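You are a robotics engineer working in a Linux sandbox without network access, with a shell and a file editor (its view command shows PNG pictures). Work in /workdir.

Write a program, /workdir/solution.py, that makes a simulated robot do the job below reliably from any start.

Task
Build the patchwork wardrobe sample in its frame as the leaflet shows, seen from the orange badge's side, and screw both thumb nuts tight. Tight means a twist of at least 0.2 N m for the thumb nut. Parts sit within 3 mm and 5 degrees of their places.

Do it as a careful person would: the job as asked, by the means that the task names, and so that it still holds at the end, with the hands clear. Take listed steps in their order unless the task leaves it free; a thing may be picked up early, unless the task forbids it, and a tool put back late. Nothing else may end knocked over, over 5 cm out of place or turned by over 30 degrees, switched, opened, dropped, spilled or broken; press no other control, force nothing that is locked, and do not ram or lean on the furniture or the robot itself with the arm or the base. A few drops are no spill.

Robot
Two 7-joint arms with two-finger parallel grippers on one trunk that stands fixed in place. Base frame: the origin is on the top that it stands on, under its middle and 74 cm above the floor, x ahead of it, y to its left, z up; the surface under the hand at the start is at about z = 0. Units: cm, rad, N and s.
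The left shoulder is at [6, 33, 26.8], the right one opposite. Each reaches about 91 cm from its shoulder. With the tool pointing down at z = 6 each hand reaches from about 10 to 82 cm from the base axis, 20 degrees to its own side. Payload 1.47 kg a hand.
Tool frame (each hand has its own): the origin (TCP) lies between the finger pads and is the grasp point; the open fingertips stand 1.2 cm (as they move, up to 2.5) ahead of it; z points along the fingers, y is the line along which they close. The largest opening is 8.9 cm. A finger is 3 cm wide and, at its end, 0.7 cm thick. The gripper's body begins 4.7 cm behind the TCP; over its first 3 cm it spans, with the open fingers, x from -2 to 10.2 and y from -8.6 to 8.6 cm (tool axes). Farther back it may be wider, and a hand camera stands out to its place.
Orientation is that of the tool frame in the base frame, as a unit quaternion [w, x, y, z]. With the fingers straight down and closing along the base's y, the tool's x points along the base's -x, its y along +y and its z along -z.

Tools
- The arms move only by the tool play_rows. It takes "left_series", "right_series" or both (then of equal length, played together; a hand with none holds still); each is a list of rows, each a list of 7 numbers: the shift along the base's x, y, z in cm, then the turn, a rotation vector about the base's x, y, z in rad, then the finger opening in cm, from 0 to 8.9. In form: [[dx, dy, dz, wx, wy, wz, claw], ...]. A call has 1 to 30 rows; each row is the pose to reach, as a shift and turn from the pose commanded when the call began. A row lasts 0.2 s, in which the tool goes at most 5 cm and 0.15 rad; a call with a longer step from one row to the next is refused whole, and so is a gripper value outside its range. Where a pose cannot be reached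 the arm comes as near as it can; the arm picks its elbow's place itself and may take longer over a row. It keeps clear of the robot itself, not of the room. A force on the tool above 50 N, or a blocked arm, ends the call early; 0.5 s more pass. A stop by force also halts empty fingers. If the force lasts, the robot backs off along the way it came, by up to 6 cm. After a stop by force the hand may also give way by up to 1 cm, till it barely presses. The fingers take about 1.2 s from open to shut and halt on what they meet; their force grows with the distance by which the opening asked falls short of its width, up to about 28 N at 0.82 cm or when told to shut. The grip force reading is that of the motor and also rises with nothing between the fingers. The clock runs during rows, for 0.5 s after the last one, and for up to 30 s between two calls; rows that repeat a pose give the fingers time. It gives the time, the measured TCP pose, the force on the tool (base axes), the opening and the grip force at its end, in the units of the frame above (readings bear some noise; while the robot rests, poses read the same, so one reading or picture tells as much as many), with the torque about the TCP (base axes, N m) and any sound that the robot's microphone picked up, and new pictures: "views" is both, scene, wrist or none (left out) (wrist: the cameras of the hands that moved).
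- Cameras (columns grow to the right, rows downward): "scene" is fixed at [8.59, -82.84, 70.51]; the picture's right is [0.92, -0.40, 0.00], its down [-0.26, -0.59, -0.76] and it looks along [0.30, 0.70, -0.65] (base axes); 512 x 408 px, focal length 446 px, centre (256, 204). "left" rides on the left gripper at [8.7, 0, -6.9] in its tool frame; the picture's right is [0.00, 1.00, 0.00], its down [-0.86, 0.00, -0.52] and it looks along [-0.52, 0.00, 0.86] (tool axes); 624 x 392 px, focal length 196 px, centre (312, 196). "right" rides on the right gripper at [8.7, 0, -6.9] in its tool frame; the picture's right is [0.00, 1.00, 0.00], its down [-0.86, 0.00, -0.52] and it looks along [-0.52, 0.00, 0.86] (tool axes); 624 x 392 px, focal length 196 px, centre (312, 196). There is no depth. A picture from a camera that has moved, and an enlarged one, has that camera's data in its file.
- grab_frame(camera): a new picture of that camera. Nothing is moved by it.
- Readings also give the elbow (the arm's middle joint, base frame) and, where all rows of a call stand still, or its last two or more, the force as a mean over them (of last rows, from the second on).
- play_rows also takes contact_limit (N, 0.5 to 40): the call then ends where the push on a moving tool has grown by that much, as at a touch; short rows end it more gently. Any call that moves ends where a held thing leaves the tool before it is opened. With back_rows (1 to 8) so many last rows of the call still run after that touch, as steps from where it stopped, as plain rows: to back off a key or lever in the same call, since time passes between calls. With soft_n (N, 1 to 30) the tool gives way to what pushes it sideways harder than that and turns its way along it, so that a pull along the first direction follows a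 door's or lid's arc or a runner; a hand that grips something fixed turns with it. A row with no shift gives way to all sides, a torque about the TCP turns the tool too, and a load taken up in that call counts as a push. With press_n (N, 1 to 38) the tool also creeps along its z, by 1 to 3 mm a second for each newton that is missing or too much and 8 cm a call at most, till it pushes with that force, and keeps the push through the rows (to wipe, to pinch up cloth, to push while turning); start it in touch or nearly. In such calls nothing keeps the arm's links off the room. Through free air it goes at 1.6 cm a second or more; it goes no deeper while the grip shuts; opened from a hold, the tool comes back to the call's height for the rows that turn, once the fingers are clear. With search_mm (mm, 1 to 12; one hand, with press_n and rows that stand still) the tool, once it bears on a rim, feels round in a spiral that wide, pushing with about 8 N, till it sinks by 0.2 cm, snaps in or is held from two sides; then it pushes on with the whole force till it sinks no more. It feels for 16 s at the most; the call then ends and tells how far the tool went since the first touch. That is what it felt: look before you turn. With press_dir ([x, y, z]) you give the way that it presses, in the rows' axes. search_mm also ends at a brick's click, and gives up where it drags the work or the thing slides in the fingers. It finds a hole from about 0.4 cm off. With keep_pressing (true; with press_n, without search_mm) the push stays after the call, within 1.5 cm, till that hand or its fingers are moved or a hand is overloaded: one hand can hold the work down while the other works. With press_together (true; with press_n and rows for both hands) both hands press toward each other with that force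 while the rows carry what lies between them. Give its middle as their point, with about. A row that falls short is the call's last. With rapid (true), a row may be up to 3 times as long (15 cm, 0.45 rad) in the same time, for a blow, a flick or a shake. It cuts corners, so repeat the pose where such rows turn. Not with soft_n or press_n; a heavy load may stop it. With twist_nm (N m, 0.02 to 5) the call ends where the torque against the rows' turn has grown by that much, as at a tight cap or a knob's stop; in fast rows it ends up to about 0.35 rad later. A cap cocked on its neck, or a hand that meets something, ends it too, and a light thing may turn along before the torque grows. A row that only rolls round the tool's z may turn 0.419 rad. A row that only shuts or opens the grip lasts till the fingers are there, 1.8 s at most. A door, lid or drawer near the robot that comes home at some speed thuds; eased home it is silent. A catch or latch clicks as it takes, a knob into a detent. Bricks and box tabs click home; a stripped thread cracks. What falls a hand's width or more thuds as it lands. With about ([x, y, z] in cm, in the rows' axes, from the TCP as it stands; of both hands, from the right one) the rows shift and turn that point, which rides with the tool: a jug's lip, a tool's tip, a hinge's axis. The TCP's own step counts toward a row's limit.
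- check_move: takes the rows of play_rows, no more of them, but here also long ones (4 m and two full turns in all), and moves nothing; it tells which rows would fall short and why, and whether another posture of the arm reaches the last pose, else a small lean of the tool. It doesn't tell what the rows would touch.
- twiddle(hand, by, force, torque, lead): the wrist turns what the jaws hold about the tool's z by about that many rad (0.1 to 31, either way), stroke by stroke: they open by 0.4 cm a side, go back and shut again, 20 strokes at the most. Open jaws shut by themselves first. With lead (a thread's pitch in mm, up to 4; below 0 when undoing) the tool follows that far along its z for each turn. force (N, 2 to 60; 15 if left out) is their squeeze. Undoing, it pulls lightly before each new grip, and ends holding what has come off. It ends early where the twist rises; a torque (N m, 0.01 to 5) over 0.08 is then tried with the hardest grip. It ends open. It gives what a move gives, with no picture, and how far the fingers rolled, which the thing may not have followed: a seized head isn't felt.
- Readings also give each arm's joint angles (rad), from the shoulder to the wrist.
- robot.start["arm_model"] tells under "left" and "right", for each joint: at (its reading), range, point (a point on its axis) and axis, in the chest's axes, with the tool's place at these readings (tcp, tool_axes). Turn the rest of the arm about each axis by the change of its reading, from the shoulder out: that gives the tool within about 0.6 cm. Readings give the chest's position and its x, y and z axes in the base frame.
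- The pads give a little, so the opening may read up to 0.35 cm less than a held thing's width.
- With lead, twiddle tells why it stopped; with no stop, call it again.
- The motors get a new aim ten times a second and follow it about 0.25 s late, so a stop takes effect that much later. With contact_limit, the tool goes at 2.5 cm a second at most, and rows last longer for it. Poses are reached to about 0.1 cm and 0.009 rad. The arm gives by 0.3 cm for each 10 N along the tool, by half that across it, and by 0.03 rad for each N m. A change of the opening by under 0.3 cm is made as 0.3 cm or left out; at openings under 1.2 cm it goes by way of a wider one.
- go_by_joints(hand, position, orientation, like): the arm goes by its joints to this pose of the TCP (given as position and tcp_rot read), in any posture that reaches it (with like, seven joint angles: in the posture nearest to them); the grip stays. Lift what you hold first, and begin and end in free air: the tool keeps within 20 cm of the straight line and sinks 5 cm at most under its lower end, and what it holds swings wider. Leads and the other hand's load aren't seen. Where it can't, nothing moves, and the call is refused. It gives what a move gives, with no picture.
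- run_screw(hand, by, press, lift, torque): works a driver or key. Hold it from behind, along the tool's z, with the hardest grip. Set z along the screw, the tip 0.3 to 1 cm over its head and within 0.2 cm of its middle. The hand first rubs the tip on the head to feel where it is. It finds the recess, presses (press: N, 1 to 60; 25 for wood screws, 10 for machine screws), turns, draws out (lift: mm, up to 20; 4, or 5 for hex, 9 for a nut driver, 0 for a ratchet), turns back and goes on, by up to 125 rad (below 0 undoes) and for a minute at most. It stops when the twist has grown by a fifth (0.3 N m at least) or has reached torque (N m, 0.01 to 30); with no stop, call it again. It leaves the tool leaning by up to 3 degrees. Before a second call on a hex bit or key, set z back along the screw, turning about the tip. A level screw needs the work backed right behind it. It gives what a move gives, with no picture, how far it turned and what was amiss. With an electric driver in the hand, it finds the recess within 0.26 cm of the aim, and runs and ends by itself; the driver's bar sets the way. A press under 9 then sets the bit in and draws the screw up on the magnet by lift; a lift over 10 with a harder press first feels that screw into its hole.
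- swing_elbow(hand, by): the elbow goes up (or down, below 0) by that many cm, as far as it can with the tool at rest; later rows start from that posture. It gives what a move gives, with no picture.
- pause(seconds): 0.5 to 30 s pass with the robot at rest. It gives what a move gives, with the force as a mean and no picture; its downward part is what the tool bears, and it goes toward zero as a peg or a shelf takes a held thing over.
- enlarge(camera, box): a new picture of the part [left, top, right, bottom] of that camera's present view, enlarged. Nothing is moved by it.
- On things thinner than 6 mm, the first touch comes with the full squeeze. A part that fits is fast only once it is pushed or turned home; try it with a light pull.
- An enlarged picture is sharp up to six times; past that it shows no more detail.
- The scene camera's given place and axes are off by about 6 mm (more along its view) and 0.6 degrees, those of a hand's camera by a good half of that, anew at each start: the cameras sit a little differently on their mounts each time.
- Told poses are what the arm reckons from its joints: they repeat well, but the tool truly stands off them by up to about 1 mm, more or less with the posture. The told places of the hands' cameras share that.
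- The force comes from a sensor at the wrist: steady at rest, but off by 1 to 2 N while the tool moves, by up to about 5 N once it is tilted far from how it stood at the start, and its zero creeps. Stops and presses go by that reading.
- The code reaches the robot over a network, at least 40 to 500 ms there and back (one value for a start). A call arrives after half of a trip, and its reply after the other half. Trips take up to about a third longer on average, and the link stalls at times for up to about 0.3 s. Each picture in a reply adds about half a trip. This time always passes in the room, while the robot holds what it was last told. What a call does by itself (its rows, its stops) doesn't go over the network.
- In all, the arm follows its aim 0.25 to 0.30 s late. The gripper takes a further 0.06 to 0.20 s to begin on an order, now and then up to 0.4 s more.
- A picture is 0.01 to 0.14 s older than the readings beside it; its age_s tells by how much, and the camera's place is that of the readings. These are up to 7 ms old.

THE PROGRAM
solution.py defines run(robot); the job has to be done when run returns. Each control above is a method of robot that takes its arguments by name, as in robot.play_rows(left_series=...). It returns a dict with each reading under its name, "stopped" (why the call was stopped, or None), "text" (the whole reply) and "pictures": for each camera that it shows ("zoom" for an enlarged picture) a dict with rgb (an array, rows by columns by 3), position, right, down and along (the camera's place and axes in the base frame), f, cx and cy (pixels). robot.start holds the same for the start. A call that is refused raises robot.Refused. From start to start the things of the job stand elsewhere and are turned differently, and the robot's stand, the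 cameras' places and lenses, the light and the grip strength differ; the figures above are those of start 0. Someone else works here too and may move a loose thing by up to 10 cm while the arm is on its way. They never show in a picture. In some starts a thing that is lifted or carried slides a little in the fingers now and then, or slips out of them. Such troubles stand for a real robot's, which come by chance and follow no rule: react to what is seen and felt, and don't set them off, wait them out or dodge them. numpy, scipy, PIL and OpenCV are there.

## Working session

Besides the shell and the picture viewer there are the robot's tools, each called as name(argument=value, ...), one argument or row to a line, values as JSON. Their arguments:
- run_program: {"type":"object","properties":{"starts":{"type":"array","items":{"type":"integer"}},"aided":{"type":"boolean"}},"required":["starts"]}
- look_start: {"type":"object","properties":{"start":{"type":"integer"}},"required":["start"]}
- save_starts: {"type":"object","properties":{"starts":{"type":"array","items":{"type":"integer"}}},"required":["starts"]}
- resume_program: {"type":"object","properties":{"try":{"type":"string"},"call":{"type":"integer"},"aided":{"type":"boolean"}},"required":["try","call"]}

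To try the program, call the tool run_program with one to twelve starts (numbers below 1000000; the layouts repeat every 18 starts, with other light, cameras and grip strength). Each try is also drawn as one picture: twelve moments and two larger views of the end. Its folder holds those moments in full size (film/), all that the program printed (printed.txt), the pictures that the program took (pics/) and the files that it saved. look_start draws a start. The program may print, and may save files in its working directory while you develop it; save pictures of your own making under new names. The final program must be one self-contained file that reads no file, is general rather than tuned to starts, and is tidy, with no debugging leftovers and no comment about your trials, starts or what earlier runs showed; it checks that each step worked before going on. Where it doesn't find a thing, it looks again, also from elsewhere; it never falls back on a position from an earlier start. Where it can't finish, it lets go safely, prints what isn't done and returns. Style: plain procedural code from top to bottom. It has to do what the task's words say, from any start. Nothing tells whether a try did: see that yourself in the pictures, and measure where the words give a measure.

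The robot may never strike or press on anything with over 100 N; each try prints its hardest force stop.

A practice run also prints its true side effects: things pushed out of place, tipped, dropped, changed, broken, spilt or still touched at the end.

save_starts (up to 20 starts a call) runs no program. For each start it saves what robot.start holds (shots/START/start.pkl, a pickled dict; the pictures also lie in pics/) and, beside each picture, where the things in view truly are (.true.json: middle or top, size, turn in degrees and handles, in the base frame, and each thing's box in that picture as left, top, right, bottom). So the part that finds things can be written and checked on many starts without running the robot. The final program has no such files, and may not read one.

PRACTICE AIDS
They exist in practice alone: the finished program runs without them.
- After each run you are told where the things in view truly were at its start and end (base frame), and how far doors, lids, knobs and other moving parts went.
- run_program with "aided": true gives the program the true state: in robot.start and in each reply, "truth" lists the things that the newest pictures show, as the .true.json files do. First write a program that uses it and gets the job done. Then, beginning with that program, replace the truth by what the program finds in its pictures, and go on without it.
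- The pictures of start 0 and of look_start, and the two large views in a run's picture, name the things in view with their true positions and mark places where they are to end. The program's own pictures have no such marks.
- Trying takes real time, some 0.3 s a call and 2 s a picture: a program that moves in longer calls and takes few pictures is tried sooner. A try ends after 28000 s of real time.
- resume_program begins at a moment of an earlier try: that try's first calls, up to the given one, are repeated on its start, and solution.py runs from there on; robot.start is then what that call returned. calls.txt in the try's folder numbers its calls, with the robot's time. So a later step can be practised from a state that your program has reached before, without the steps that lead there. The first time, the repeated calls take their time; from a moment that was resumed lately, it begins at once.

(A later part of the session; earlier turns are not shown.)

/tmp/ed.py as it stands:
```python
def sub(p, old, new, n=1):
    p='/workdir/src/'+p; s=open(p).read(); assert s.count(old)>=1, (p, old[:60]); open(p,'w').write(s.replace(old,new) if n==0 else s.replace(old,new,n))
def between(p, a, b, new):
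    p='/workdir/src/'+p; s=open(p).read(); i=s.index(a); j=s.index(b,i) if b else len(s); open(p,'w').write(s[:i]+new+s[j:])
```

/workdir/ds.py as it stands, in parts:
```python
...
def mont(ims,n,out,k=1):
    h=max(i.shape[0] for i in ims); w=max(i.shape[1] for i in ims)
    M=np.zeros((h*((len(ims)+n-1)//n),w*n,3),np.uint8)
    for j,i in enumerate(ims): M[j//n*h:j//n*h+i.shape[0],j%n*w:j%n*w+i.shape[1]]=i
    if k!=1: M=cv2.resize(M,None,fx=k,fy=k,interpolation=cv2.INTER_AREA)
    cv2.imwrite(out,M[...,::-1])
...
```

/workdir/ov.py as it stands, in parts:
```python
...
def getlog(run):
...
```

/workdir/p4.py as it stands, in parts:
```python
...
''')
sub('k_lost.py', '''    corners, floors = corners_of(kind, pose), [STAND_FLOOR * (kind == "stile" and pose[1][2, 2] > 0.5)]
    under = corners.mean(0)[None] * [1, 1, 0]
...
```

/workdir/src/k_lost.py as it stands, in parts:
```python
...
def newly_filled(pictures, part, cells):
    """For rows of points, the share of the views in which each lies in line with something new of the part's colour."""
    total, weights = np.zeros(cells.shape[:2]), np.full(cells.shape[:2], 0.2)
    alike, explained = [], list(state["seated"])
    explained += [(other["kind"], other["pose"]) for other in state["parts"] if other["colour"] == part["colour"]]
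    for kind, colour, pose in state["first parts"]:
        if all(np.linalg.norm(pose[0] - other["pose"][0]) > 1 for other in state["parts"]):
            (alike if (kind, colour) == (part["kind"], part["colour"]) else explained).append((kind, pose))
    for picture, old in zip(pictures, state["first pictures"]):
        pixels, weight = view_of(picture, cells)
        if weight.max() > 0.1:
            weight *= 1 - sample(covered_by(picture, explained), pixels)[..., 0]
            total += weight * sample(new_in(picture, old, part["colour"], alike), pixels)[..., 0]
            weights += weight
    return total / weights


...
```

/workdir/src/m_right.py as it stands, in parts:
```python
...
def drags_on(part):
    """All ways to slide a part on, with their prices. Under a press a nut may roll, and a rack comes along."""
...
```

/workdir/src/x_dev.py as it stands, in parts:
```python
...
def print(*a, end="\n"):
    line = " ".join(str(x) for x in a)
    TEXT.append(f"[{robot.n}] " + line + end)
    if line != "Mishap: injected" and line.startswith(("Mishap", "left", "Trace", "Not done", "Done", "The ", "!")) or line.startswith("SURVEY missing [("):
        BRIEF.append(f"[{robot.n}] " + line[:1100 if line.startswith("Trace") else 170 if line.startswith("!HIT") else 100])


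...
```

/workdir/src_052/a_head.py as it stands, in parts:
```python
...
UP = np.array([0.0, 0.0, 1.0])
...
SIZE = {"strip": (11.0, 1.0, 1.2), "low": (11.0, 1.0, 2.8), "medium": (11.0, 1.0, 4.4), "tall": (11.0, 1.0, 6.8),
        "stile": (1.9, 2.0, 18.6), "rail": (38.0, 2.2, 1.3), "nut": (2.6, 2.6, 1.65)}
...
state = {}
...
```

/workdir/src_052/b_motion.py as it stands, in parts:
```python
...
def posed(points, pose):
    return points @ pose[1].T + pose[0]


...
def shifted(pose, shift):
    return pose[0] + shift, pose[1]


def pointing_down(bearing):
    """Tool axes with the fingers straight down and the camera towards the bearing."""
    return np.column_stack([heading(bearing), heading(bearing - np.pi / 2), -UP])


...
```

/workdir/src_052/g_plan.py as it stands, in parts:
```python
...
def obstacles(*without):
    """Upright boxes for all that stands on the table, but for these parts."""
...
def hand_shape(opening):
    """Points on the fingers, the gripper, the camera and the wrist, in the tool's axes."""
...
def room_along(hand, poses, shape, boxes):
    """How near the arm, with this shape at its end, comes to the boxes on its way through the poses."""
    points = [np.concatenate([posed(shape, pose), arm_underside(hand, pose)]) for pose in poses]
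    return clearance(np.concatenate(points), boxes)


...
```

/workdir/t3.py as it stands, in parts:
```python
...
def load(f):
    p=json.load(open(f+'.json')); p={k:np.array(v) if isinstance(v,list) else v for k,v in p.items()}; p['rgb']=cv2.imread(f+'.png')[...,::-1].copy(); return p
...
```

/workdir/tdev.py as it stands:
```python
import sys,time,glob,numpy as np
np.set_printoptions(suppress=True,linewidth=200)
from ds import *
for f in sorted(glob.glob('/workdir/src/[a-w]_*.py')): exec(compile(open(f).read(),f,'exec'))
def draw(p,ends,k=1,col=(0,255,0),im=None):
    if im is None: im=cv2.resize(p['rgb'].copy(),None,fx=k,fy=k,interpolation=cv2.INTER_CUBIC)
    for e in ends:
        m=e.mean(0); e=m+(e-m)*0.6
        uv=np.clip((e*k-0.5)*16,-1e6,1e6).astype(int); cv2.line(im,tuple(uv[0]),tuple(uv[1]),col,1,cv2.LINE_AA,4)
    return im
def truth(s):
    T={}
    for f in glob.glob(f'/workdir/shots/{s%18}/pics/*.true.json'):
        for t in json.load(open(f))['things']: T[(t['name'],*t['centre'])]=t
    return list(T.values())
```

```bash
cd /workdir; python3 - <<'E'
from ed import *
between('k_lost.py','    alike, explained = [], list(state["seated"])','    for picture, old in zip','''    blanked, explained = [], list(state["seated"])
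    explained += [(other["kind"], other["pose"]) for other in state["parts"] if other["colour"] == part["colour"]]
    for kind, colour, pose in state["first parts"]:
        if all(np.linalg.norm(pose[0] - other["pose"][0]) > 1 for other in state["parts"]):
            alike, on_table = (kind, colour) == (part["kind"], part["colour"]), pose[0][2] < SIZE[kind][2] + 0.1
            (blanked if alike or on_table else explained).append((kind, pose))
''')
sub('k_lost.py','part["colour"], alike), pixels)','part["colour"], blanked), pixels)')
E
grep -E "^\[[0-9]+\] (!|Mishap|The )" runs/052_start229/dev.txt | awk -F'[][]' '$2<970' | cut -c1-150 | tail -14; grep -E "^\[(9[56][0-9])\]" runs/052_start229/dev.txt | grep -v like | cut -c1-400 | tail -5
cat > t54.py <<'E'
from ov import *
d,L=getlog('052_start229'); e=[e for e in L if e['tag']=='step' and e['call']<968][-1]; state.update(e['state'])
part=[p for p in state['parts'] if p['rest']=='fallen'][0]; print(part['pose'][0],state['frame'],state['racks'],state['done'][-2:])
D=sorted(drags_on(part),key=lambda d:d[0]); print(len(D))
for x in D[:4]:
    print(round(x[0],1),x[2],x[3],x[4][0].round(1),x[4][1].round(2).tolist(),x[5],x[6].round(1))
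    for z in (0,5,9,10,12): print([ (i,round(room_along(x[2],[shifted(x[4],z*UP)],hand_shape(0),[b]),1)) for i,b in enumerate(obstacles(part)[:9])])
E
python3 t54.py | sed 's/np.float64//g' | cut -c1-300 | head -14
```

```text
[696] !INJECT [41. -3. 13.]
[696] Mishap: injected
[766] ! SEARCH nut [45.3 16.7  1.3] [-0.  1. -0.] 0.29 0.0
[780] ! SEARCH nut [28.4  2.   1.3] [-0.  1.  0.] 0.07 0.0
[795] ! SEARCH nut [43.5  0.4  2. ] [-0.45  0.05 -0.89] 0.79 0.0
[796] !PLAN ('nut', 'black', 1) left [43.9  0.4  1.3] 7.1 lay_down 1715.1
[804] Mishap: the fingers did not get down to the nut
[866] !PLAN ('nut', 'black', 1) right [43.6  0.3  1.4] 5.2 lay_down 1854.3
[875] Mishap: the nut is not in the fingers
[946] ! SEARCH nut [46.  23.3  1.9] [0.01 0.99 0.16] 0.32 0.0
[960] ! SEARCH nut [43.7  0.4  2. ] [ 0.45 -0.04 -0.89] 0.77 0.1
[965] ! DRAG nut right 0.0 [43.3  0.4  5.2] [-0.1 -4.   0. ] 13.3 True []
[968] !HIT ['play', 'travel', 'drag_out', 'do_one', 'g'] right [43.32, 0.56, 15.28] ght hand): the force on the tool passed its limit at 50 N (t [15.2
[968] Mishap: the right hand did not get to [43.  0. 14.]: stopped in row 7 (right hand): the force on the tool passed its limit at 50 N (the readings
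[963] ELBOW left 4 [-0.094, -0.606, -1.07, 1.768, -0.524, 1.677, 0.459] [964] 1 [-0.546, -0.314, -0.871, 1.796, -0.236, 1.553, 0.208] None [ 0.05 -0.01 -0.03]
[965] ! DRAG nut right 0.0 [43.3  0.4  5.2] [-0.1 -4.   0. ] 13.3 True []
[968] !HIT ['play', 'travel', 'drag_out', 'do_one', 'g'] right [43.32, 0.56, 15.28] ght hand): the force on the tool passed its limit at 50 N (t [15.2, -27.1, 54.5]
[968] SHORT [43.32  0.56 15.28] [0.41, 0.204, 0.333, 2.026, -0.068, 0.93, 1.648] ['stopped in row 7 (right hand): the force on the tool passed its limit at 50 N (the readings are from after the stop); the commanded pose is now the measured one']
[968] Mishap: the right hand did not get to [43.  0. 14.]: stopped in row 7 (right hand): the force on the tool passed its limit at 50 N (the readings are from after the stop); the commanded pose is now the measured one
[44.04875399  0.43121657  1.25673469] {'left': (array([40.49639251, 23.90790902,  0.        ]), (0.00017762815518403252)), 'right': (array([40.48851317, 24.05377723,  0.        ]), (-2.294187517669366e-05))} [(array([38.30231182, -4.01378149,  1.4       ]), (1.5454545454545454), 5.0, (8.6)), (array(
33
13.3 right 0.0 [43.3  0.4  5.2] [[0.64, -0.76, 0.0], [-0.76, -0.64, 0.0], [0.0, 0.0, -1.0]] True [-0.1 -4.   0. ]
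[(0, (2.3)), (1, (0.8)), (2, (2.3)), (3, (12.5)), (4, (24.1)), (5, (1.0)), (6, (34.4)), (7, (22.6)), (8, (11.0))]
[(0, (inf)), (1, (0.8)), (2, (2.5)), (3, (12.5)), (4, (24.1)), (5, (1.0)), (6, (34.4)), (7, (22.6)), (8, (11.0))]
[(0, (inf)), (1, (2.1)), (2, (3.8)), (3, (12.9)), (4, (24.4)), (5, (1.0)), (6, (34.4)), (7, (22.6)), (8, (11.0))]
[(0, (inf)), (1, (2.1)), (2, (4.2)), (3, (13.8)), (4, (25.3)), (5, (1.5)), (6, (34.5)), (7, (22.6)), (8, (11.0))]
[(0, (inf)), (1, (2.6)), (2, (4.5)), (3, (14.2)), (4, (25.5)), (5, (2.3)), (6, (34.6)), (7, (22.8)), (8, (11.4))]
13.3 left 0.0 [43.3  0.4  5.2] [[0.64, -0.76, 0.0], [-0.76, -0.64, 0.0], [0.0, 0.0, -1.0]] True [-0.1 -4.   0. ]
[(0, (2.3)), (1, (0.8)), (2, (2.3)), (3, (12.5)), (4, (24.1)), (5, (1.0)), (6, (31.8)), (7, (20.1)), (8, (8.9))]
[(0, (inf)), (1, (0.8)), (2, (2.5)), (3, (12.5)), (4, (24.1)), (5, (1.0)), (6, (34.4)), (7, (22.6)), (8, (11.0))]
[(0, (inf)), (1, (2.1)), (2, (3.8)), (3, (12.9)), (4, (24.4)), (5, (1.0)), (6, (34.4)), (7, (22.6)), (8, (11.0))]
[(0, (inf)), (1, (2.1)), (2, (4.2)), (3, (13.8)), (4, (25.3)), (5, (1.5)), (6, (34.5)), (7, (22.6)), (8, (11.0))]
[(0, (inf)), (1, (2.6)), (2, (4.5)), (3, (14.2)), (4, (25.5)), (5, (2.3)), (6, (34.6)), (7, (22.8)), (8, (11.4))]
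```

```bash
cd /workdir; python3 - <<'E'
from ov import *
j=json.load(open('start0/pics/000_scene.json')); im=cv2.imread('start0/pics/000_scene.png')[...,::-1].copy()
def pr(P):
    d=(P-np.array(j['position']))@np.column_stack([j['right'],j['down'],j['along']]); return d[:,:2]/d[:,2:]*j['f']+[j['cx'],j['cy']]
pose=(np.array([36.65,-13.98,31.32]),pointing_down(np.pi)); k=6
big=cv2.resize(im,None,fx=k,fy=k,interpolation=cv2.INTER_CUBIC); plain=big.copy()
for u in pr(posed(hand_shape(8.9),pose)): cv2.circle(big,(int(u[0]*k),int(u[1]*k)),2,(0,255,0),-1)
c=pr(posed(np.array([[2,0,-10.]]),pose))[0]*k
mont([cv2.getRectSubPix(x,(760,900),tuple(map(float,c))) for x in (plain,big)],2,'/tmp/a.png',1)
E
```

```text
(no output)
```

View /tmp/a.png

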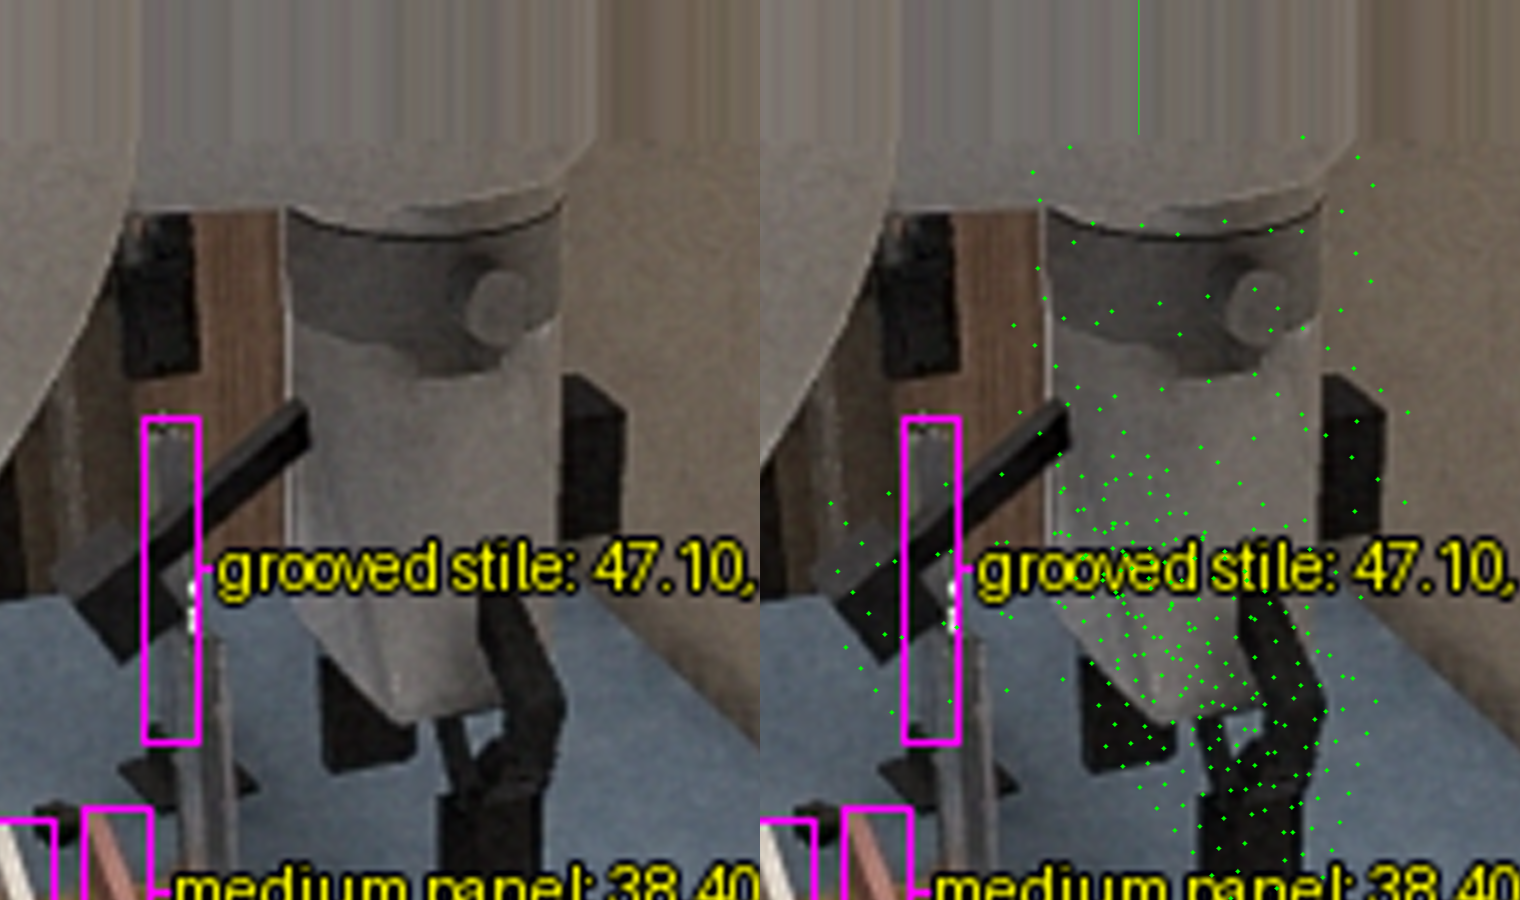

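```bash
cd /workdir && ls && wc -l src/*.py && cat src/w_run.py
```

```text
build.sh
calib.pkl
devlib.py
drill.sh
ds.py
e1.py
e2.py
e3.py
e4.py
e5.py
e6.py
e7.py
ed.py
final.sh
fitdev.py
fits.pkl
good_047.py
good_048.py
layouts.txt
lint.py
mk.sh
mkresume.py
mont.py
nuts.pkl
ov.py
p1.py
p2.py
p3.py
p4.py
p5.py
p6.py
p7.py
pics
proto.py
refit.py
resume.pkl
runs
shots
solution.py
src
src_048
src_052
src_v1
start0
stiles.pkl
stitch.py
t1.py
t10.py
t11.py
t12.py
t13.py
t14.py
t15.py
t16.py
t17.py
t18.py
t19.py
t2.py
t20.py
t21.py
t22.py
t23.py
t24.py
t25.py
t26.py
t27.py
t28.py
t29.py
t3.py
t30.py
t31.py
t32.py
t33.py
t34.py
t35.py
t36.py
t37.py
t38.py
t39.py
t4.py
t40.py
t41.py
t42.py
t43.py
t44.py
t45.py
t46.py
t47.py
t48.py
t49.py
t5.py
t50.py
t51.py
t52.py
t53.py
t54.py
t6.py
t7.py
t8.py
t9.py
tcal.py
tdev.py
    67 src/a_head.py
   288 src/b_motion.py
    51 src/c_camera.py
   105 src/d_edges.py
   128 src/e_shapes.py
   364 src/f_survey.py
   285 src/g_plan.py
   201 src/h_handle.py
   170 src/i_build.py
   344 src/k_lost.py
   258 src/m_right.py
   205 src/w_run.py
    94 src/x_dev.py
    55 src/y_drill.py
    23 src/z_nut.py
    48 src/z_rack.py
  2686 total
# ---------------------------------------------------------------- the job

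MOST_TRIES = 25    # of things done in a row without a further part going in


def get_ready():
    """Notes the start, and brings both hands up with their wrists away from their stops."""
    start = robot.start
    state.update({"reply": start, "held": None, "lost": None, "surveys": 0, "surveyed": False, "done": [], "seated": [],
                  "failed": [], "missed": [], "trying": None, "tries": 0, "far edge": 99.0, "racks": [],
                  "parts": [], "empty stands": [], "frame": {}, "aim": {}, "claw": {}, "mount": {}, "lens": {}})
    for hand in HANDS:
        state["aim"][hand], state["claw"][hand], state["mount"][hand] = measured(hand), WIDE_OPEN, np.zeros(6)
        state["lens"][hand] = {key: start["pictures"][hand][key] for key in ("f", "cx", "cy")}
    for hand in HANDS:
        move(hand, np.r_[state["aim"][hand][0][:2], 38.0], eased_wrist(hand, 0.4))


def steps_left():
    left = [step for steps in LEAFLET for step in steps]
    for step in state["done"]:
        left.remove(step)
    return left


def missing_parts():
    """Kind and colour of the parts that are still to go in and whose places are not known."""
    known = Counter((part["kind"], part["colour"]) for part in state["parts"])
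    return list((Counter(step[:2] for step in steps_left()) - known).elements())


def next_steps():
    """What is left to do of the leaflet's first unfinished step."""
    done = len(state["done"])
    for steps in LEAFLET:
        if done < len(steps):
            return [step for step in steps if step not in state["done"][len(state["done"]) - done:]]
        done -= len(steps)
    return []


def survey():
    """Looks over the table, each time from other places, for the frame and the missing parts."""
    shift = 0.12 * (state["surveys"] % 3)
    state["surveys"] += 1
    pictures = look_round(shift)
    badge = find_badge(pictures)
    check(badge or len(state["frame"]) == 2, "the badge was not found")
    if badge and (len(state["frame"]) < 2 or np.linalg.norm(in_frame("right", [-3, 0, 0])[0][:2] - badge[:2]) > 2):
        for hand in HANDS[::-1]:
            calibrate(hand, badge, pictures)
    map_table(pictures)
    state["parts"] += find_parts(pictures, missing_parts())
    find_racks()
    missing = missing_parts()
    print("SURVEY missing", missing, [(p["kind"], round(float(p.get("score", 0)), 2)) for p in state["parts"][-3:]])  # DEV
    if "first pictures" not in state:
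        state["first pictures"], state["first shift"] = pictures, shift
        state["first parts"] = [(part["kind"], part["colour"], part["pose"]) for part in state["parts"]]
    elif missing:
        state["lost"] = dict(kind=missing[0][0], colour=missing[0][1]), state["frame"]["right"][0]
    state["surveyed"] = True


def find_lost():
    part, near = state["lost"]
    forget(part)
    if not search(part, near):
        print(f"The {part['kind']} was not found again.")
    state["lost"] = None


def make_plan(steps):
    """The simplest plan that brings a part of these steps nearer to its seat, or None."""
    plan = plan_direct(steps)
    for planner, step in product((plan_detour, plan_hand_over, plan_lay_down), steps):
        for part in parts_for(step):
            if plan is None and (planner is plan_detour or part["rest"] == "fallen"):
                plan = planner(step, part)
    return plan


def do_one(steps):
    """Brings one part of these steps into the frame, or at least into a handier place."""
    for hand in HANDS:
        relax(hand)
    plan = make_plan(steps)
    if plan is None:
        parts = [part for step in steps for part in parts_for(step) if part["rest"] != "stand"]
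        check(parts, "no part for the next step is at hand")
        drag_out(parts)
        return
    print("!" * (plan["part"]["rest"] == "fallen") + "PLAN", plan["step"], plan["hand"], plan["part"]["pose"][0].round(1), round(plan["cost"], 1), plan["then"].__name__, state["reply"]["time"])  # DEV
    state["trying"] = plan["hand"], pick_pose(plan)
    if aim_at(plan):
        pick_up(plan)
        plan["then"](plan)


def draw_back():
    """After a mishap: lifts the hands, with what they hold, clear of the grooves, then away from the other arm."""
    held = state["held"]
    hang = SIZE[held["part"]["kind"]][2] if held and held["part"]["kind"] in BARS else 0
    for hand in HANDS:
        position = state["aim"][hand][0]
        if holding(hand) and state["lost"]:
            state["lost"] = held["part"], position
        move(hand, np.r_[position[:2], max(min(28.5 + hang, highest(polar(hand, position)[0])), position[2])])
        position = state["aim"][hand][0]
        if polar(OTHER[hand], position)[0] < 30 or np.hypot(*position[:2]) < 20:
            move(hand, position + [8, 8 * SIDE[hand], 0])


def set_aside():
    """Frees the hand after a mishap: a stile goes into an empty stand, anything else onto the table."""
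    def find_stand():
        carry(tool_for(shifted(stand, 8 * UP)))
        measure_held([state["aim"][held["hand"]]])
        return stand

    held = state["held"]
    park(OTHER[held["hand"]])
    if not holds_part():
        let_go(0)
    elif not held["by_top"]:
        lay_down(held)
    elif held["part"]["kind"] != "stile":
        put_down(held)
    else:
        stands = [(number, compose(pose, (0 * UP, turn(turned * UP))))
                  for number, pose in enumerate(state["empty stands"]) for turned in (0, np.pi)]
        stands = [(number, pose) for number, pose in stands if in_reach(held["hand"], *tool_for(pose))
                  and can_carry(tool_for(shifted(pose, 8 * UP)), tool_for(pose))]
        check(stands, "no empty stand is in reach")
        number, stand = stands[-1]
        feel_in(find_stand, 3.5, 0.15)
        let_go(HOVER)
        state["parts"].append(dict(held["part"], pose=state["empty stands"].pop(number), rest="stand"))
        state["lost"] = None


def carry_on():
    """Does the next thing that is due."""
    if state["held"]:
        set_aside()
    elif state["lost"]:
        find_lost()
    elif not state["surveyed"]:
        survey()
    else:
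        do_one(next_steps())


def let_down():
    """Lowers the held part until it bears on whatever is under it, and lets go."""
    hand = state["held"]["hand"]
    position, axes = state["aim"][hand]
    descend(hand, (np.r_[position[:2], FINGERTIP], axes), 4.0)
    let_go(HOVER)


def look_over():
    """Checks from the front that each panel shows the leaflet's colour in its place."""
    frame = in_frame("right", [0, 0, 0])
    front, pictures = -frame[1][:, 0], close_pictures(posed(cube([-11, 0, 12], [24, 38, 20]), frame))
    for (kind, colour, _), (_, seat) in zip(state["done"], state["seated"]):
        if kind in PANELS:
            points = posed(lattice([np.linspace(-3, 3, 7), [0], [0.9 - SIZE[kind][2]]]), seat) + 0.5 * front
            side = face_colour(pictures, [(points, front)], 50)
            seen = min(SIDE_COLOURS, key=lambda name: np.linalg.norm((side - SIDE_COLOURS[name]) / SIDE_SPREAD))
            print("LOOK", kind, colour, seen, side.round(2))  # DEV
            check(seen == colour, f"the {kind} {colour} panel is not seen where the leaflet has it")


def works(action, *arguments):
    """Tries an action and tells whether it went through."""
    try:
        action(*arguments)
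    except (Trouble, robot.Refused, ValueError, cv2.error) as trouble:
        if isinstance(trouble, ValueError) and not isinstance(trouble, robot.Refused): print("Trace", traceback.format_exc()[-1000:])  # DEV
        print("Mishap:", trouble)
        return False
    return True


def run(the_robot):
    global robot
    robot = the_robot
    get_ready()
    while next_steps() and state["tries"] < MOST_TRIES + 3 * bool(state["held"]):
        state["trying"], state["tries"] = None, state["tries"] + 1
        if not works(carry_on):
            state["surveyed"] &= bool(state["lost"] or state["held"])
            state["failed"] += [state["trying"]] * bool(state["trying"])
            works(draw_back)
    if state["held"]:
        works(let_down)
    built = not next_steps() and works(look_over)
    for hand in HANDS:
        works(park, hand)
    left = [f"{colour} {kind} ({('middle', 'left', 'right')[side]})" for kind, colour, side in steps_left()]
    if built:
        print("Done: the wardrobe is built and both nuts are tight.")
    else:
        print("Not done:", ", ".join(left) or "all parts are in, but the last look did not bear out their colours")
```

```bash
cd /workdir && cat src/g_plan.py
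```

```text
# ---------------------------------------------------------------- planning

FINGERTIP = 2.49    # ahead of the TCP, with the fingers nearly shut
HOVER = 9.0
GRIP_DEPTH = {"stile": 3.6, "strip": 0.95, "rail": 1.08, "nut": 1.15, **dict.fromkeys(PANELS, 1.2)}


def fingertip(gap):
    """How far the fingertips stand ahead of the TCP; they swing back as they open."""
    return np.sqrt(5.5 ** 2 - (max(gap, 1.0) / 2 - 0.9) ** 2) - 3.0


def grip_on(kind, offset=None, lean=0.0, twist=0.0, face=np.eye(3), shallow=0.0):
    """How to take a part over one of its faces, with the tool's pose in the part's axes as it comes and once it holds.

    Bars are taken off their middle, so that the camera clears the stiles. The closing jaws undo a twist.
    """
    offset = 1.2 * (kind in BARS) if offset is None else offset
    _, width, height = np.abs(SIZE[kind] @ face)
    top = height / 2 * face[:, 2] - SIZE[kind][2] / 2 * UP, face
    depth = min(GRIP_DEPTH[kind], height - 0.2 - 1.5 * abs(np.sin(lean))) - shallow
    tip, axes = np.array([offset, 0, -depth]), turn([0, lean, 0]) @ pointing_down(0)
    return dict(width=width, opening=width + (2.2 if kind == "stile" else 1.4) + 3.3 * abs(twist) - 1.5 * shallow,
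                coming=compose(top, backed((tip, turn(twist * UP) @ axes), fingertip(width))),
                holding=compose(top, backed((tip, axes), fingertip(width))), by_top=face[2, 2] > 0.9,
                depth=GRIP_DEPTH[kind], cost=2 * abs(lean) + 4 * abs(twist) + 0.1 * abs(offset) + 8 * shallow)


def in_frame(hand, point, angle=0.0):
    """A pose given in the frame's own axes, as this hand reckons it."""
    middle, yaw = state["frame"][hand]
    return placed(np.array(point, float), middle, yaw), turn((yaw + angle) * UP)


def frame_box(half_depth, half_length, height=STUD_TOP, y=0.0):
    return in_frame("right", [0, y, height])[0], state["frame"]["right"][1], half_depth, half_length


def box_round(kind, pose):
    """The upright box round a part: (middle of its top, angle, half length, half width)."""
    spans = pose[1][:2] * SIZE[kind]
    angle = np.arctan2(*spans[::-1, np.linalg.norm(spans, axis=0).argmax()])
    corners = placed(corners_of(kind, pose), 0, -angle)
    low, high = corners.min(0), corners.max(0)
    top = placed(np.r_[(low + high)[:2] / 2, high[2] + (kind == "stile")], 0, angle)
    return top, angle, *(high - low)[:2] / 2


def filled_up_to(bay):
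    return SILL + sum(SIZE[kind][2] for kind, _, where in state["done"] if kind in BARS and where == bay)


def obstacles(*without):
    """Upright boxes for all that stands on the table, but for these parts."""
    stiles = [side for kind, _, side in state["done"] if kind == "stile"]
    closed = ("rail", "metal", 0) in state["done"]
    boxes = [frame_box(4.5, 20.0, PLATE_TOP), frame_box(1.2, 19.0, POST_TOP + SIZE["rail"][2] if closed else SILL)]
    boxes += [frame_box(0.5, 5.5, filled_up_to(bay), bay * BAY_PITCH) for bay in (-1, 0, 1)]
    boxes += [frame_box(1.0, 1.0, STUD_TOP + 0.5, y * BAY_PITCH / 2) for y in (-3, 3, *stiles)]
    boxes += [(SHOULDER[hand] + 3 * UP, angle, 4.5, 2.6) for hand in HANDS for angle in np.arange(3) * np.pi / 3]
    boxes += [(11 * UP, 0.0, 4.5, 4.5), (60 * UP, 0.0, 2.5, 2.5), *state["easel"], *state["racks"]]
    boxes += [(np.array([state["far edge"] + 11.5, 0, 90]), 0.0, 10.0, 150.0)]
    boxes += [(np.r_[position[:2], 3.5], 0.0, 3.0, 3.0) for position, _ in state["empty stands"]]
    parts = [part for part in state["parts"] if all(part is not other for other in without)]
    return boxes + [box_round(part["kind"], part["pose"]) for part in parts]


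def clearance(points, boxes):
    """The least distance from points to upright boxes."""
    least = np.inf
    for top, angle, *half in boxes:
        local = (points[points[:, 2] < top[2] + 4] - top) @ turn(angle * UP)
        beyond = np.c_[np.abs(local[:, :2]) - half, local[:, 2]]
        distance = np.linalg.norm(np.maximum(beyond, 0), axis=1) + np.minimum(beyond.max(1), 0)
        least = distance.min(initial=least)
    return least


def hand_shape(opening):
    """Points on the fingers, the gripper, the camera and the wrist, in the tool's axes."""
    rises, tip = np.arange(0, 7.3, 1.2), fingertip(opening - 1.4)
    widths = opening / 2 + np.minimum(0.7 + 0.45 * rises, 4.15)
    layers = [oblong(-1.5, 1.5, -width, width, tip - rise, 1.6) for rise, width in zip(rises, widths)]
    layers += [oblong(-x, x, -5.2, 5.2, z, 1.8) for x, z in ((2, -4.7), (2.5, -7), (3.75, -9.5), (3.75, -12))]
    layers += [oblong(2, 10.4, -2.2, 2.2, z, 1.8) for z in (-4.7, -7, -9)]
    layers += [ring(0, 0, z, 4.4) for z in np.arange(-14.5, -30, -2.5)]
    return np.concatenate(layers)[:, 0]


def part_shape(kind):
    """Points on a part's sides, in its own axes."""
    length, width, height = SIZE[kind]
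    levels = np.linspace(-height, 0, int(height / 2) + 2)
    return np.concatenate([oblong(-length / 2, length / 2, -width / 2, width / 2, z, 1.5)[:, 0] for z in levels])


def arm_underside(hand, pose):
    """Points along the underside of the forearm and the wrist, with the elbow up."""
    elbow, wrist = elbow_when_up(hand, pose), wrist_centre(hand, *pose)
    line = strokes([(elbow + wrist) / 2, wrist, backed(pose, 24.7)[0]], 2.0)[:, 0]
    shell = np.concatenate([lattice([(-2, 2), (-2, 2), [-4.8]]), ring(0, 0, -2, 5.8)[:, 0]])
    return (line[:, None] + shell).reshape(-1, 3)


def room_along(hand, poses, shape, boxes):
    """How near the arm, with this shape at its end, comes to the boxes on its way through the poses."""
    points = [np.concatenate([posed(shape, pose), arm_underside(hand, pose)]) for pose in poses]
    return clearance(np.concatenate(points), boxes)


def cost_to_reach(hand, pose, opening, boxes):
    """A price for bringing the open hand to a pose on the table; infinite where it cannot be done."""
    if pose[1][2, 2] > -0.5 or not (in_reach(hand, *pose) and in_reach(hand, *backed(pose, HOVER))):
        return np.inf
    hover, shape = backed(pose, HOVER), hand_shape(opening)
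    room = room_along(hand, [pose], shape, boxes) if posed(shape, pose)[:, 2].min() > 0.05 else 0
    if room > 0.15:
        way = straight([pose, hover], 3.0) + swing(hand, way_up(hand, hover, 33.0))[::2]
        room = min(room, room_along(hand, way, shape, boxes))
    return 1 / min(room, 3.0) + strain(hand, pose) if room > 0.15 else np.inf


def strain(hand, pose):
    """A price for working very near or very far."""
    return ((np.linalg.norm(wrist_centre(hand, *pose) - SHOULDER[hand]) - 39) / 25) ** 4


def pose_of(part, turned):
    return part["pose"][0], part["pose"][1] @ turn(turned * UP)


def pick_pose(way):
    return compose(pose_of(way["part"], way["turned"]), way["coming"])


def cost_of_failures(hand, pose):
    """A price for trying again what went wrong before."""
    same = [np.linalg.norm(pose[0] - position) < 1.5 and np.linalg.norm(pose[1] - axes) < 0.3
            for failed, (position, axes) in state["failed"] if failed == hand]
    return 0.3 * bool(same) + (0, 4, np.inf)[min(sum(same), 2)]


def ways_to_take(part, grips):
    """All ways in which a part can be picked up, the best first; none if it lies low and has defeated two grips."""
    if part.get("failed grips", 0) > 1 and (part["rest"] == "fallen" or part["kind"] == "nut"):
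        return []
    boxes, ways = obstacles(part), []
    for hand in HANDS:
        for turned in np.arange(0, 6.2, np.pi / 4 if part["kind"] == "nut" else np.pi):
            for grip in grips:
                way = dict(grip, hand=hand, part=part, turned=turned)
                pick = pick_pose(way)
                way["cost"] += cost_to_reach(hand, pick, grip["opening"], boxes) + cost_of_failures(hand, pick)
                ways.append(way)
    return sorted((way for way in ways if way["cost"] < np.inf), key=lambda way: way["cost"])


def seats(hand, step):
    """The poses that a step's part may take in the frame; in a side bay, the camera keeps away from the post."""
    kind, _, bay = step
    if kind == "stile":
        return [in_frame(hand, [0, bay * BAY_PITCH / 2, STILE_TOP], angle) for angle in (0, np.pi)]
    if kind == "rail":
        return [in_frame(hand, [0, 0, POST_TOP + SIZE[kind][2]], side * np.pi / 2) for side in (-1, 1)]
    if kind == "nut":
        top = [0, 1.5 * BAY_PITCH * bay, STUD_TOP + 0.85]
        return [in_frame(hand, top, polar(hand, in_frame(hand, top)[0])[1])]
    top = [0, bay * BAY_PITCH, filled_up_to(bay) + SIZE[kind][2]]
    return [in_frame(hand, top, side * np.pi / 2) for side in (-1, 1) if side != bay]


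def before_seat(way, seat):
    """The tool's poses on the last of the way to a seat: well clear of the frame, then just beside it."""
    hand, kind = way["hand"], way["part"]["kind"]
    height = STILE_TOP + 7 if kind == "stile" else STUD_TOP + SIZE[kind][2] + (3.0 if kind == "nut" else 2.0)
    position, axes = compose((np.r_[seat[0][:2], height], seat[1]), way["holding"])
    front = -heading(state["frame"][hand][1])
    axes = turn(-0.3 * np.sign(wrist_roll(hand, position, axes)) * (kind == "stile") * UP) @ axes
    turned = turn(-0.3 * np.sign(wrist_roll(hand, position, axes)) * (kind != "rail") * UP) @ axes
    for distance in (10.0, 6.5, -5.0):
        clear = position + distance * front, turned
        if in_reach(hand, *clear) and strain(hand, clear) < 0.6:
            break
    return [clear, (position + 3.0 * front, axes)]


def carrying_height(way):
    """How high the tool goes so that the part clears the easel."""
    corners = corners_of(way["part"]["kind"], inverse(way["holding"]))
    return EASEL_TOP + 1.5 + corners[:, 2].max()


def way_to_seat(way, seat):
    poses = before_seat(way, seat)
    return route(way["hand"], backed(pick_pose(way), HOVER), poses[0], carrying_height(way)) + poses[1:]


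def cost_to_carry(way, seat):
    """A price for carrying a part, taken in this way, to a seat."""
    hand, part, poses = way["hand"], way["part"], way_to_seat(way, seat)
    ends = before_seat(way, seat) + [compose(seat, way["holding"])]
    if not all(in_reach(hand, *pose) for pose in ends):
        return np.inf
    room = room_along(hand, poses, posed(part_shape(part["kind"]), inverse(way["holding"])), obstacles(part))
    twist = abs(wrist_roll(hand, *poses[0]) - wrist_roll(hand, *poses[-1]))
    return 0.5 / min(room, 1.5) + 0.03 * twist + strain(hand, poses[-1]) if room > 0.3 else np.inf


def twists_for(part):
    """How far the jaws may come askew: a bar on the open table turns with them."""
    return (0, 0.3, -0.3) if part["rest"] == "table" and part["kind"] in BARS else (0,)


def direct_plans(step, part):
    """All ways to take a part straight to its seat."""
    plans = [dict(way, cost=way["cost"] + cost_to_carry(way, seat), step=step, seat=seat, then=set_in)
             for way in ways_to_take(part, [grip_on(step[0], twist=twist) for twist in twists_for(part)])
             for seat in seats(way["hand"], step)]
    return [plan for plan in plans if plan["cost"] < np.inf]


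def free_poses(part, axes):
    """Poses with these axes, turned to any side, in which a part rests on open table; the handiest first."""
    boxes, shape = obstacles(part), part_shape(part["kind"]) @ axes.T
    middle = np.r_[shape.mean(0)[:2], shape[:, 2].min()]
    for spot in sorted(state["free spots"], key=lambda spot: max(abs(polar(hand, spot)[0] - 42) for hand in HANDS)):
        for angle in np.arange(4) * np.pi / 4:
            points = placed(shape - middle, spot, angle)
            if open_table(points).min() > 1.5 and clearance(points, boxes) > 3.5:
                yield placed(-middle, spot, angle), turn(angle * UP) @ axes


def handy_poses(part, step):
    """Free poses from which an upright part can go straight to its seat."""
    return (pose for pose in free_poses(part, np.eye(3))
            if any(plan["cost"] < 2 for plan in direct_plans(step, dict(part, pose=pose, rest="table"))))


def places_to_put(way, poses):
    """Those of the poses, or the same turned half round, in which a part taken in this way can be set down."""
    hand, boxes, shape = way["hand"], obstacles(way["part"]), posed(hand_shape(way["opening"]), way["holding"])
    for position, axes in poses:
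        middle = corners_of(way["part"]["kind"], (position, axes)).mean(0) * [1, 1, 0]
        for pose in ((position, axes), (placed(position - middle, middle, np.pi), turn(np.pi * UP) @ axes)):
            pose = shifted(pose, max(0.1 - posed(shape, pose)[:, 2].min(), 0) * UP)
            tool = compose(pose, way["holding"])
            if cost_of_failures(hand, tool) < 4 and cost_to_reach(hand, tool, way["opening"], boxes) < 1.5:
                yield pose


def can_take(way, *further):
    """Parks the other hand and asks the robot whether this one gets to a part and on through further poses."""
    hand, pick = way["hand"], pick_pose(way)
    park(OTHER[hand])
    there = route(hand, state["aim"][hand], backed(pick, HOVER), 33.0)
    return can_follow(hand, there + [pick]) and (not further or can_follow(hand, there + list(further)))


def parts_for(step):
    return [part for part in state["parts"] if (part["kind"], part["colour"]) == step[:2]]


def plan_direct(steps):
    """The best plan for any of these steps, or None."""
    plans = [plan for step in steps for part in parts_for(step) for plan in direct_plans(step, part)]
    for plan in sorted(plans, key=lambda plan: plan["cost"]):
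        if can_take(plan, *way_to_seat(plan, plan["seat"])):
            return plan
    return None


def plan_detour(step, part):
    """A plan to move an upright part that cannot go straight to its seat to a handier spot, or None."""
    if step[0] == "stile" or part["pose"][1][2, 2] < 0.8:
        return None
    grips = [grip_on(step[0], offset, lean, twist) for offset in ((1.2, -3.5, 3.5) if step[0] in BARS else (0,))
             for lean in (0, 0.35, -0.35, 0.6, -0.6, 0.85, -0.85) for twist in twists_for(part)]
    ways = ways_to_take(part, grips)
    poses = list(islice(handy_poses(part, step), 20)) if ways else []
    for way in ways:
        if any(places_to_put(way, poses)) and can_take(way):
            return dict(way, step=step, then=put_down)
    return None
```

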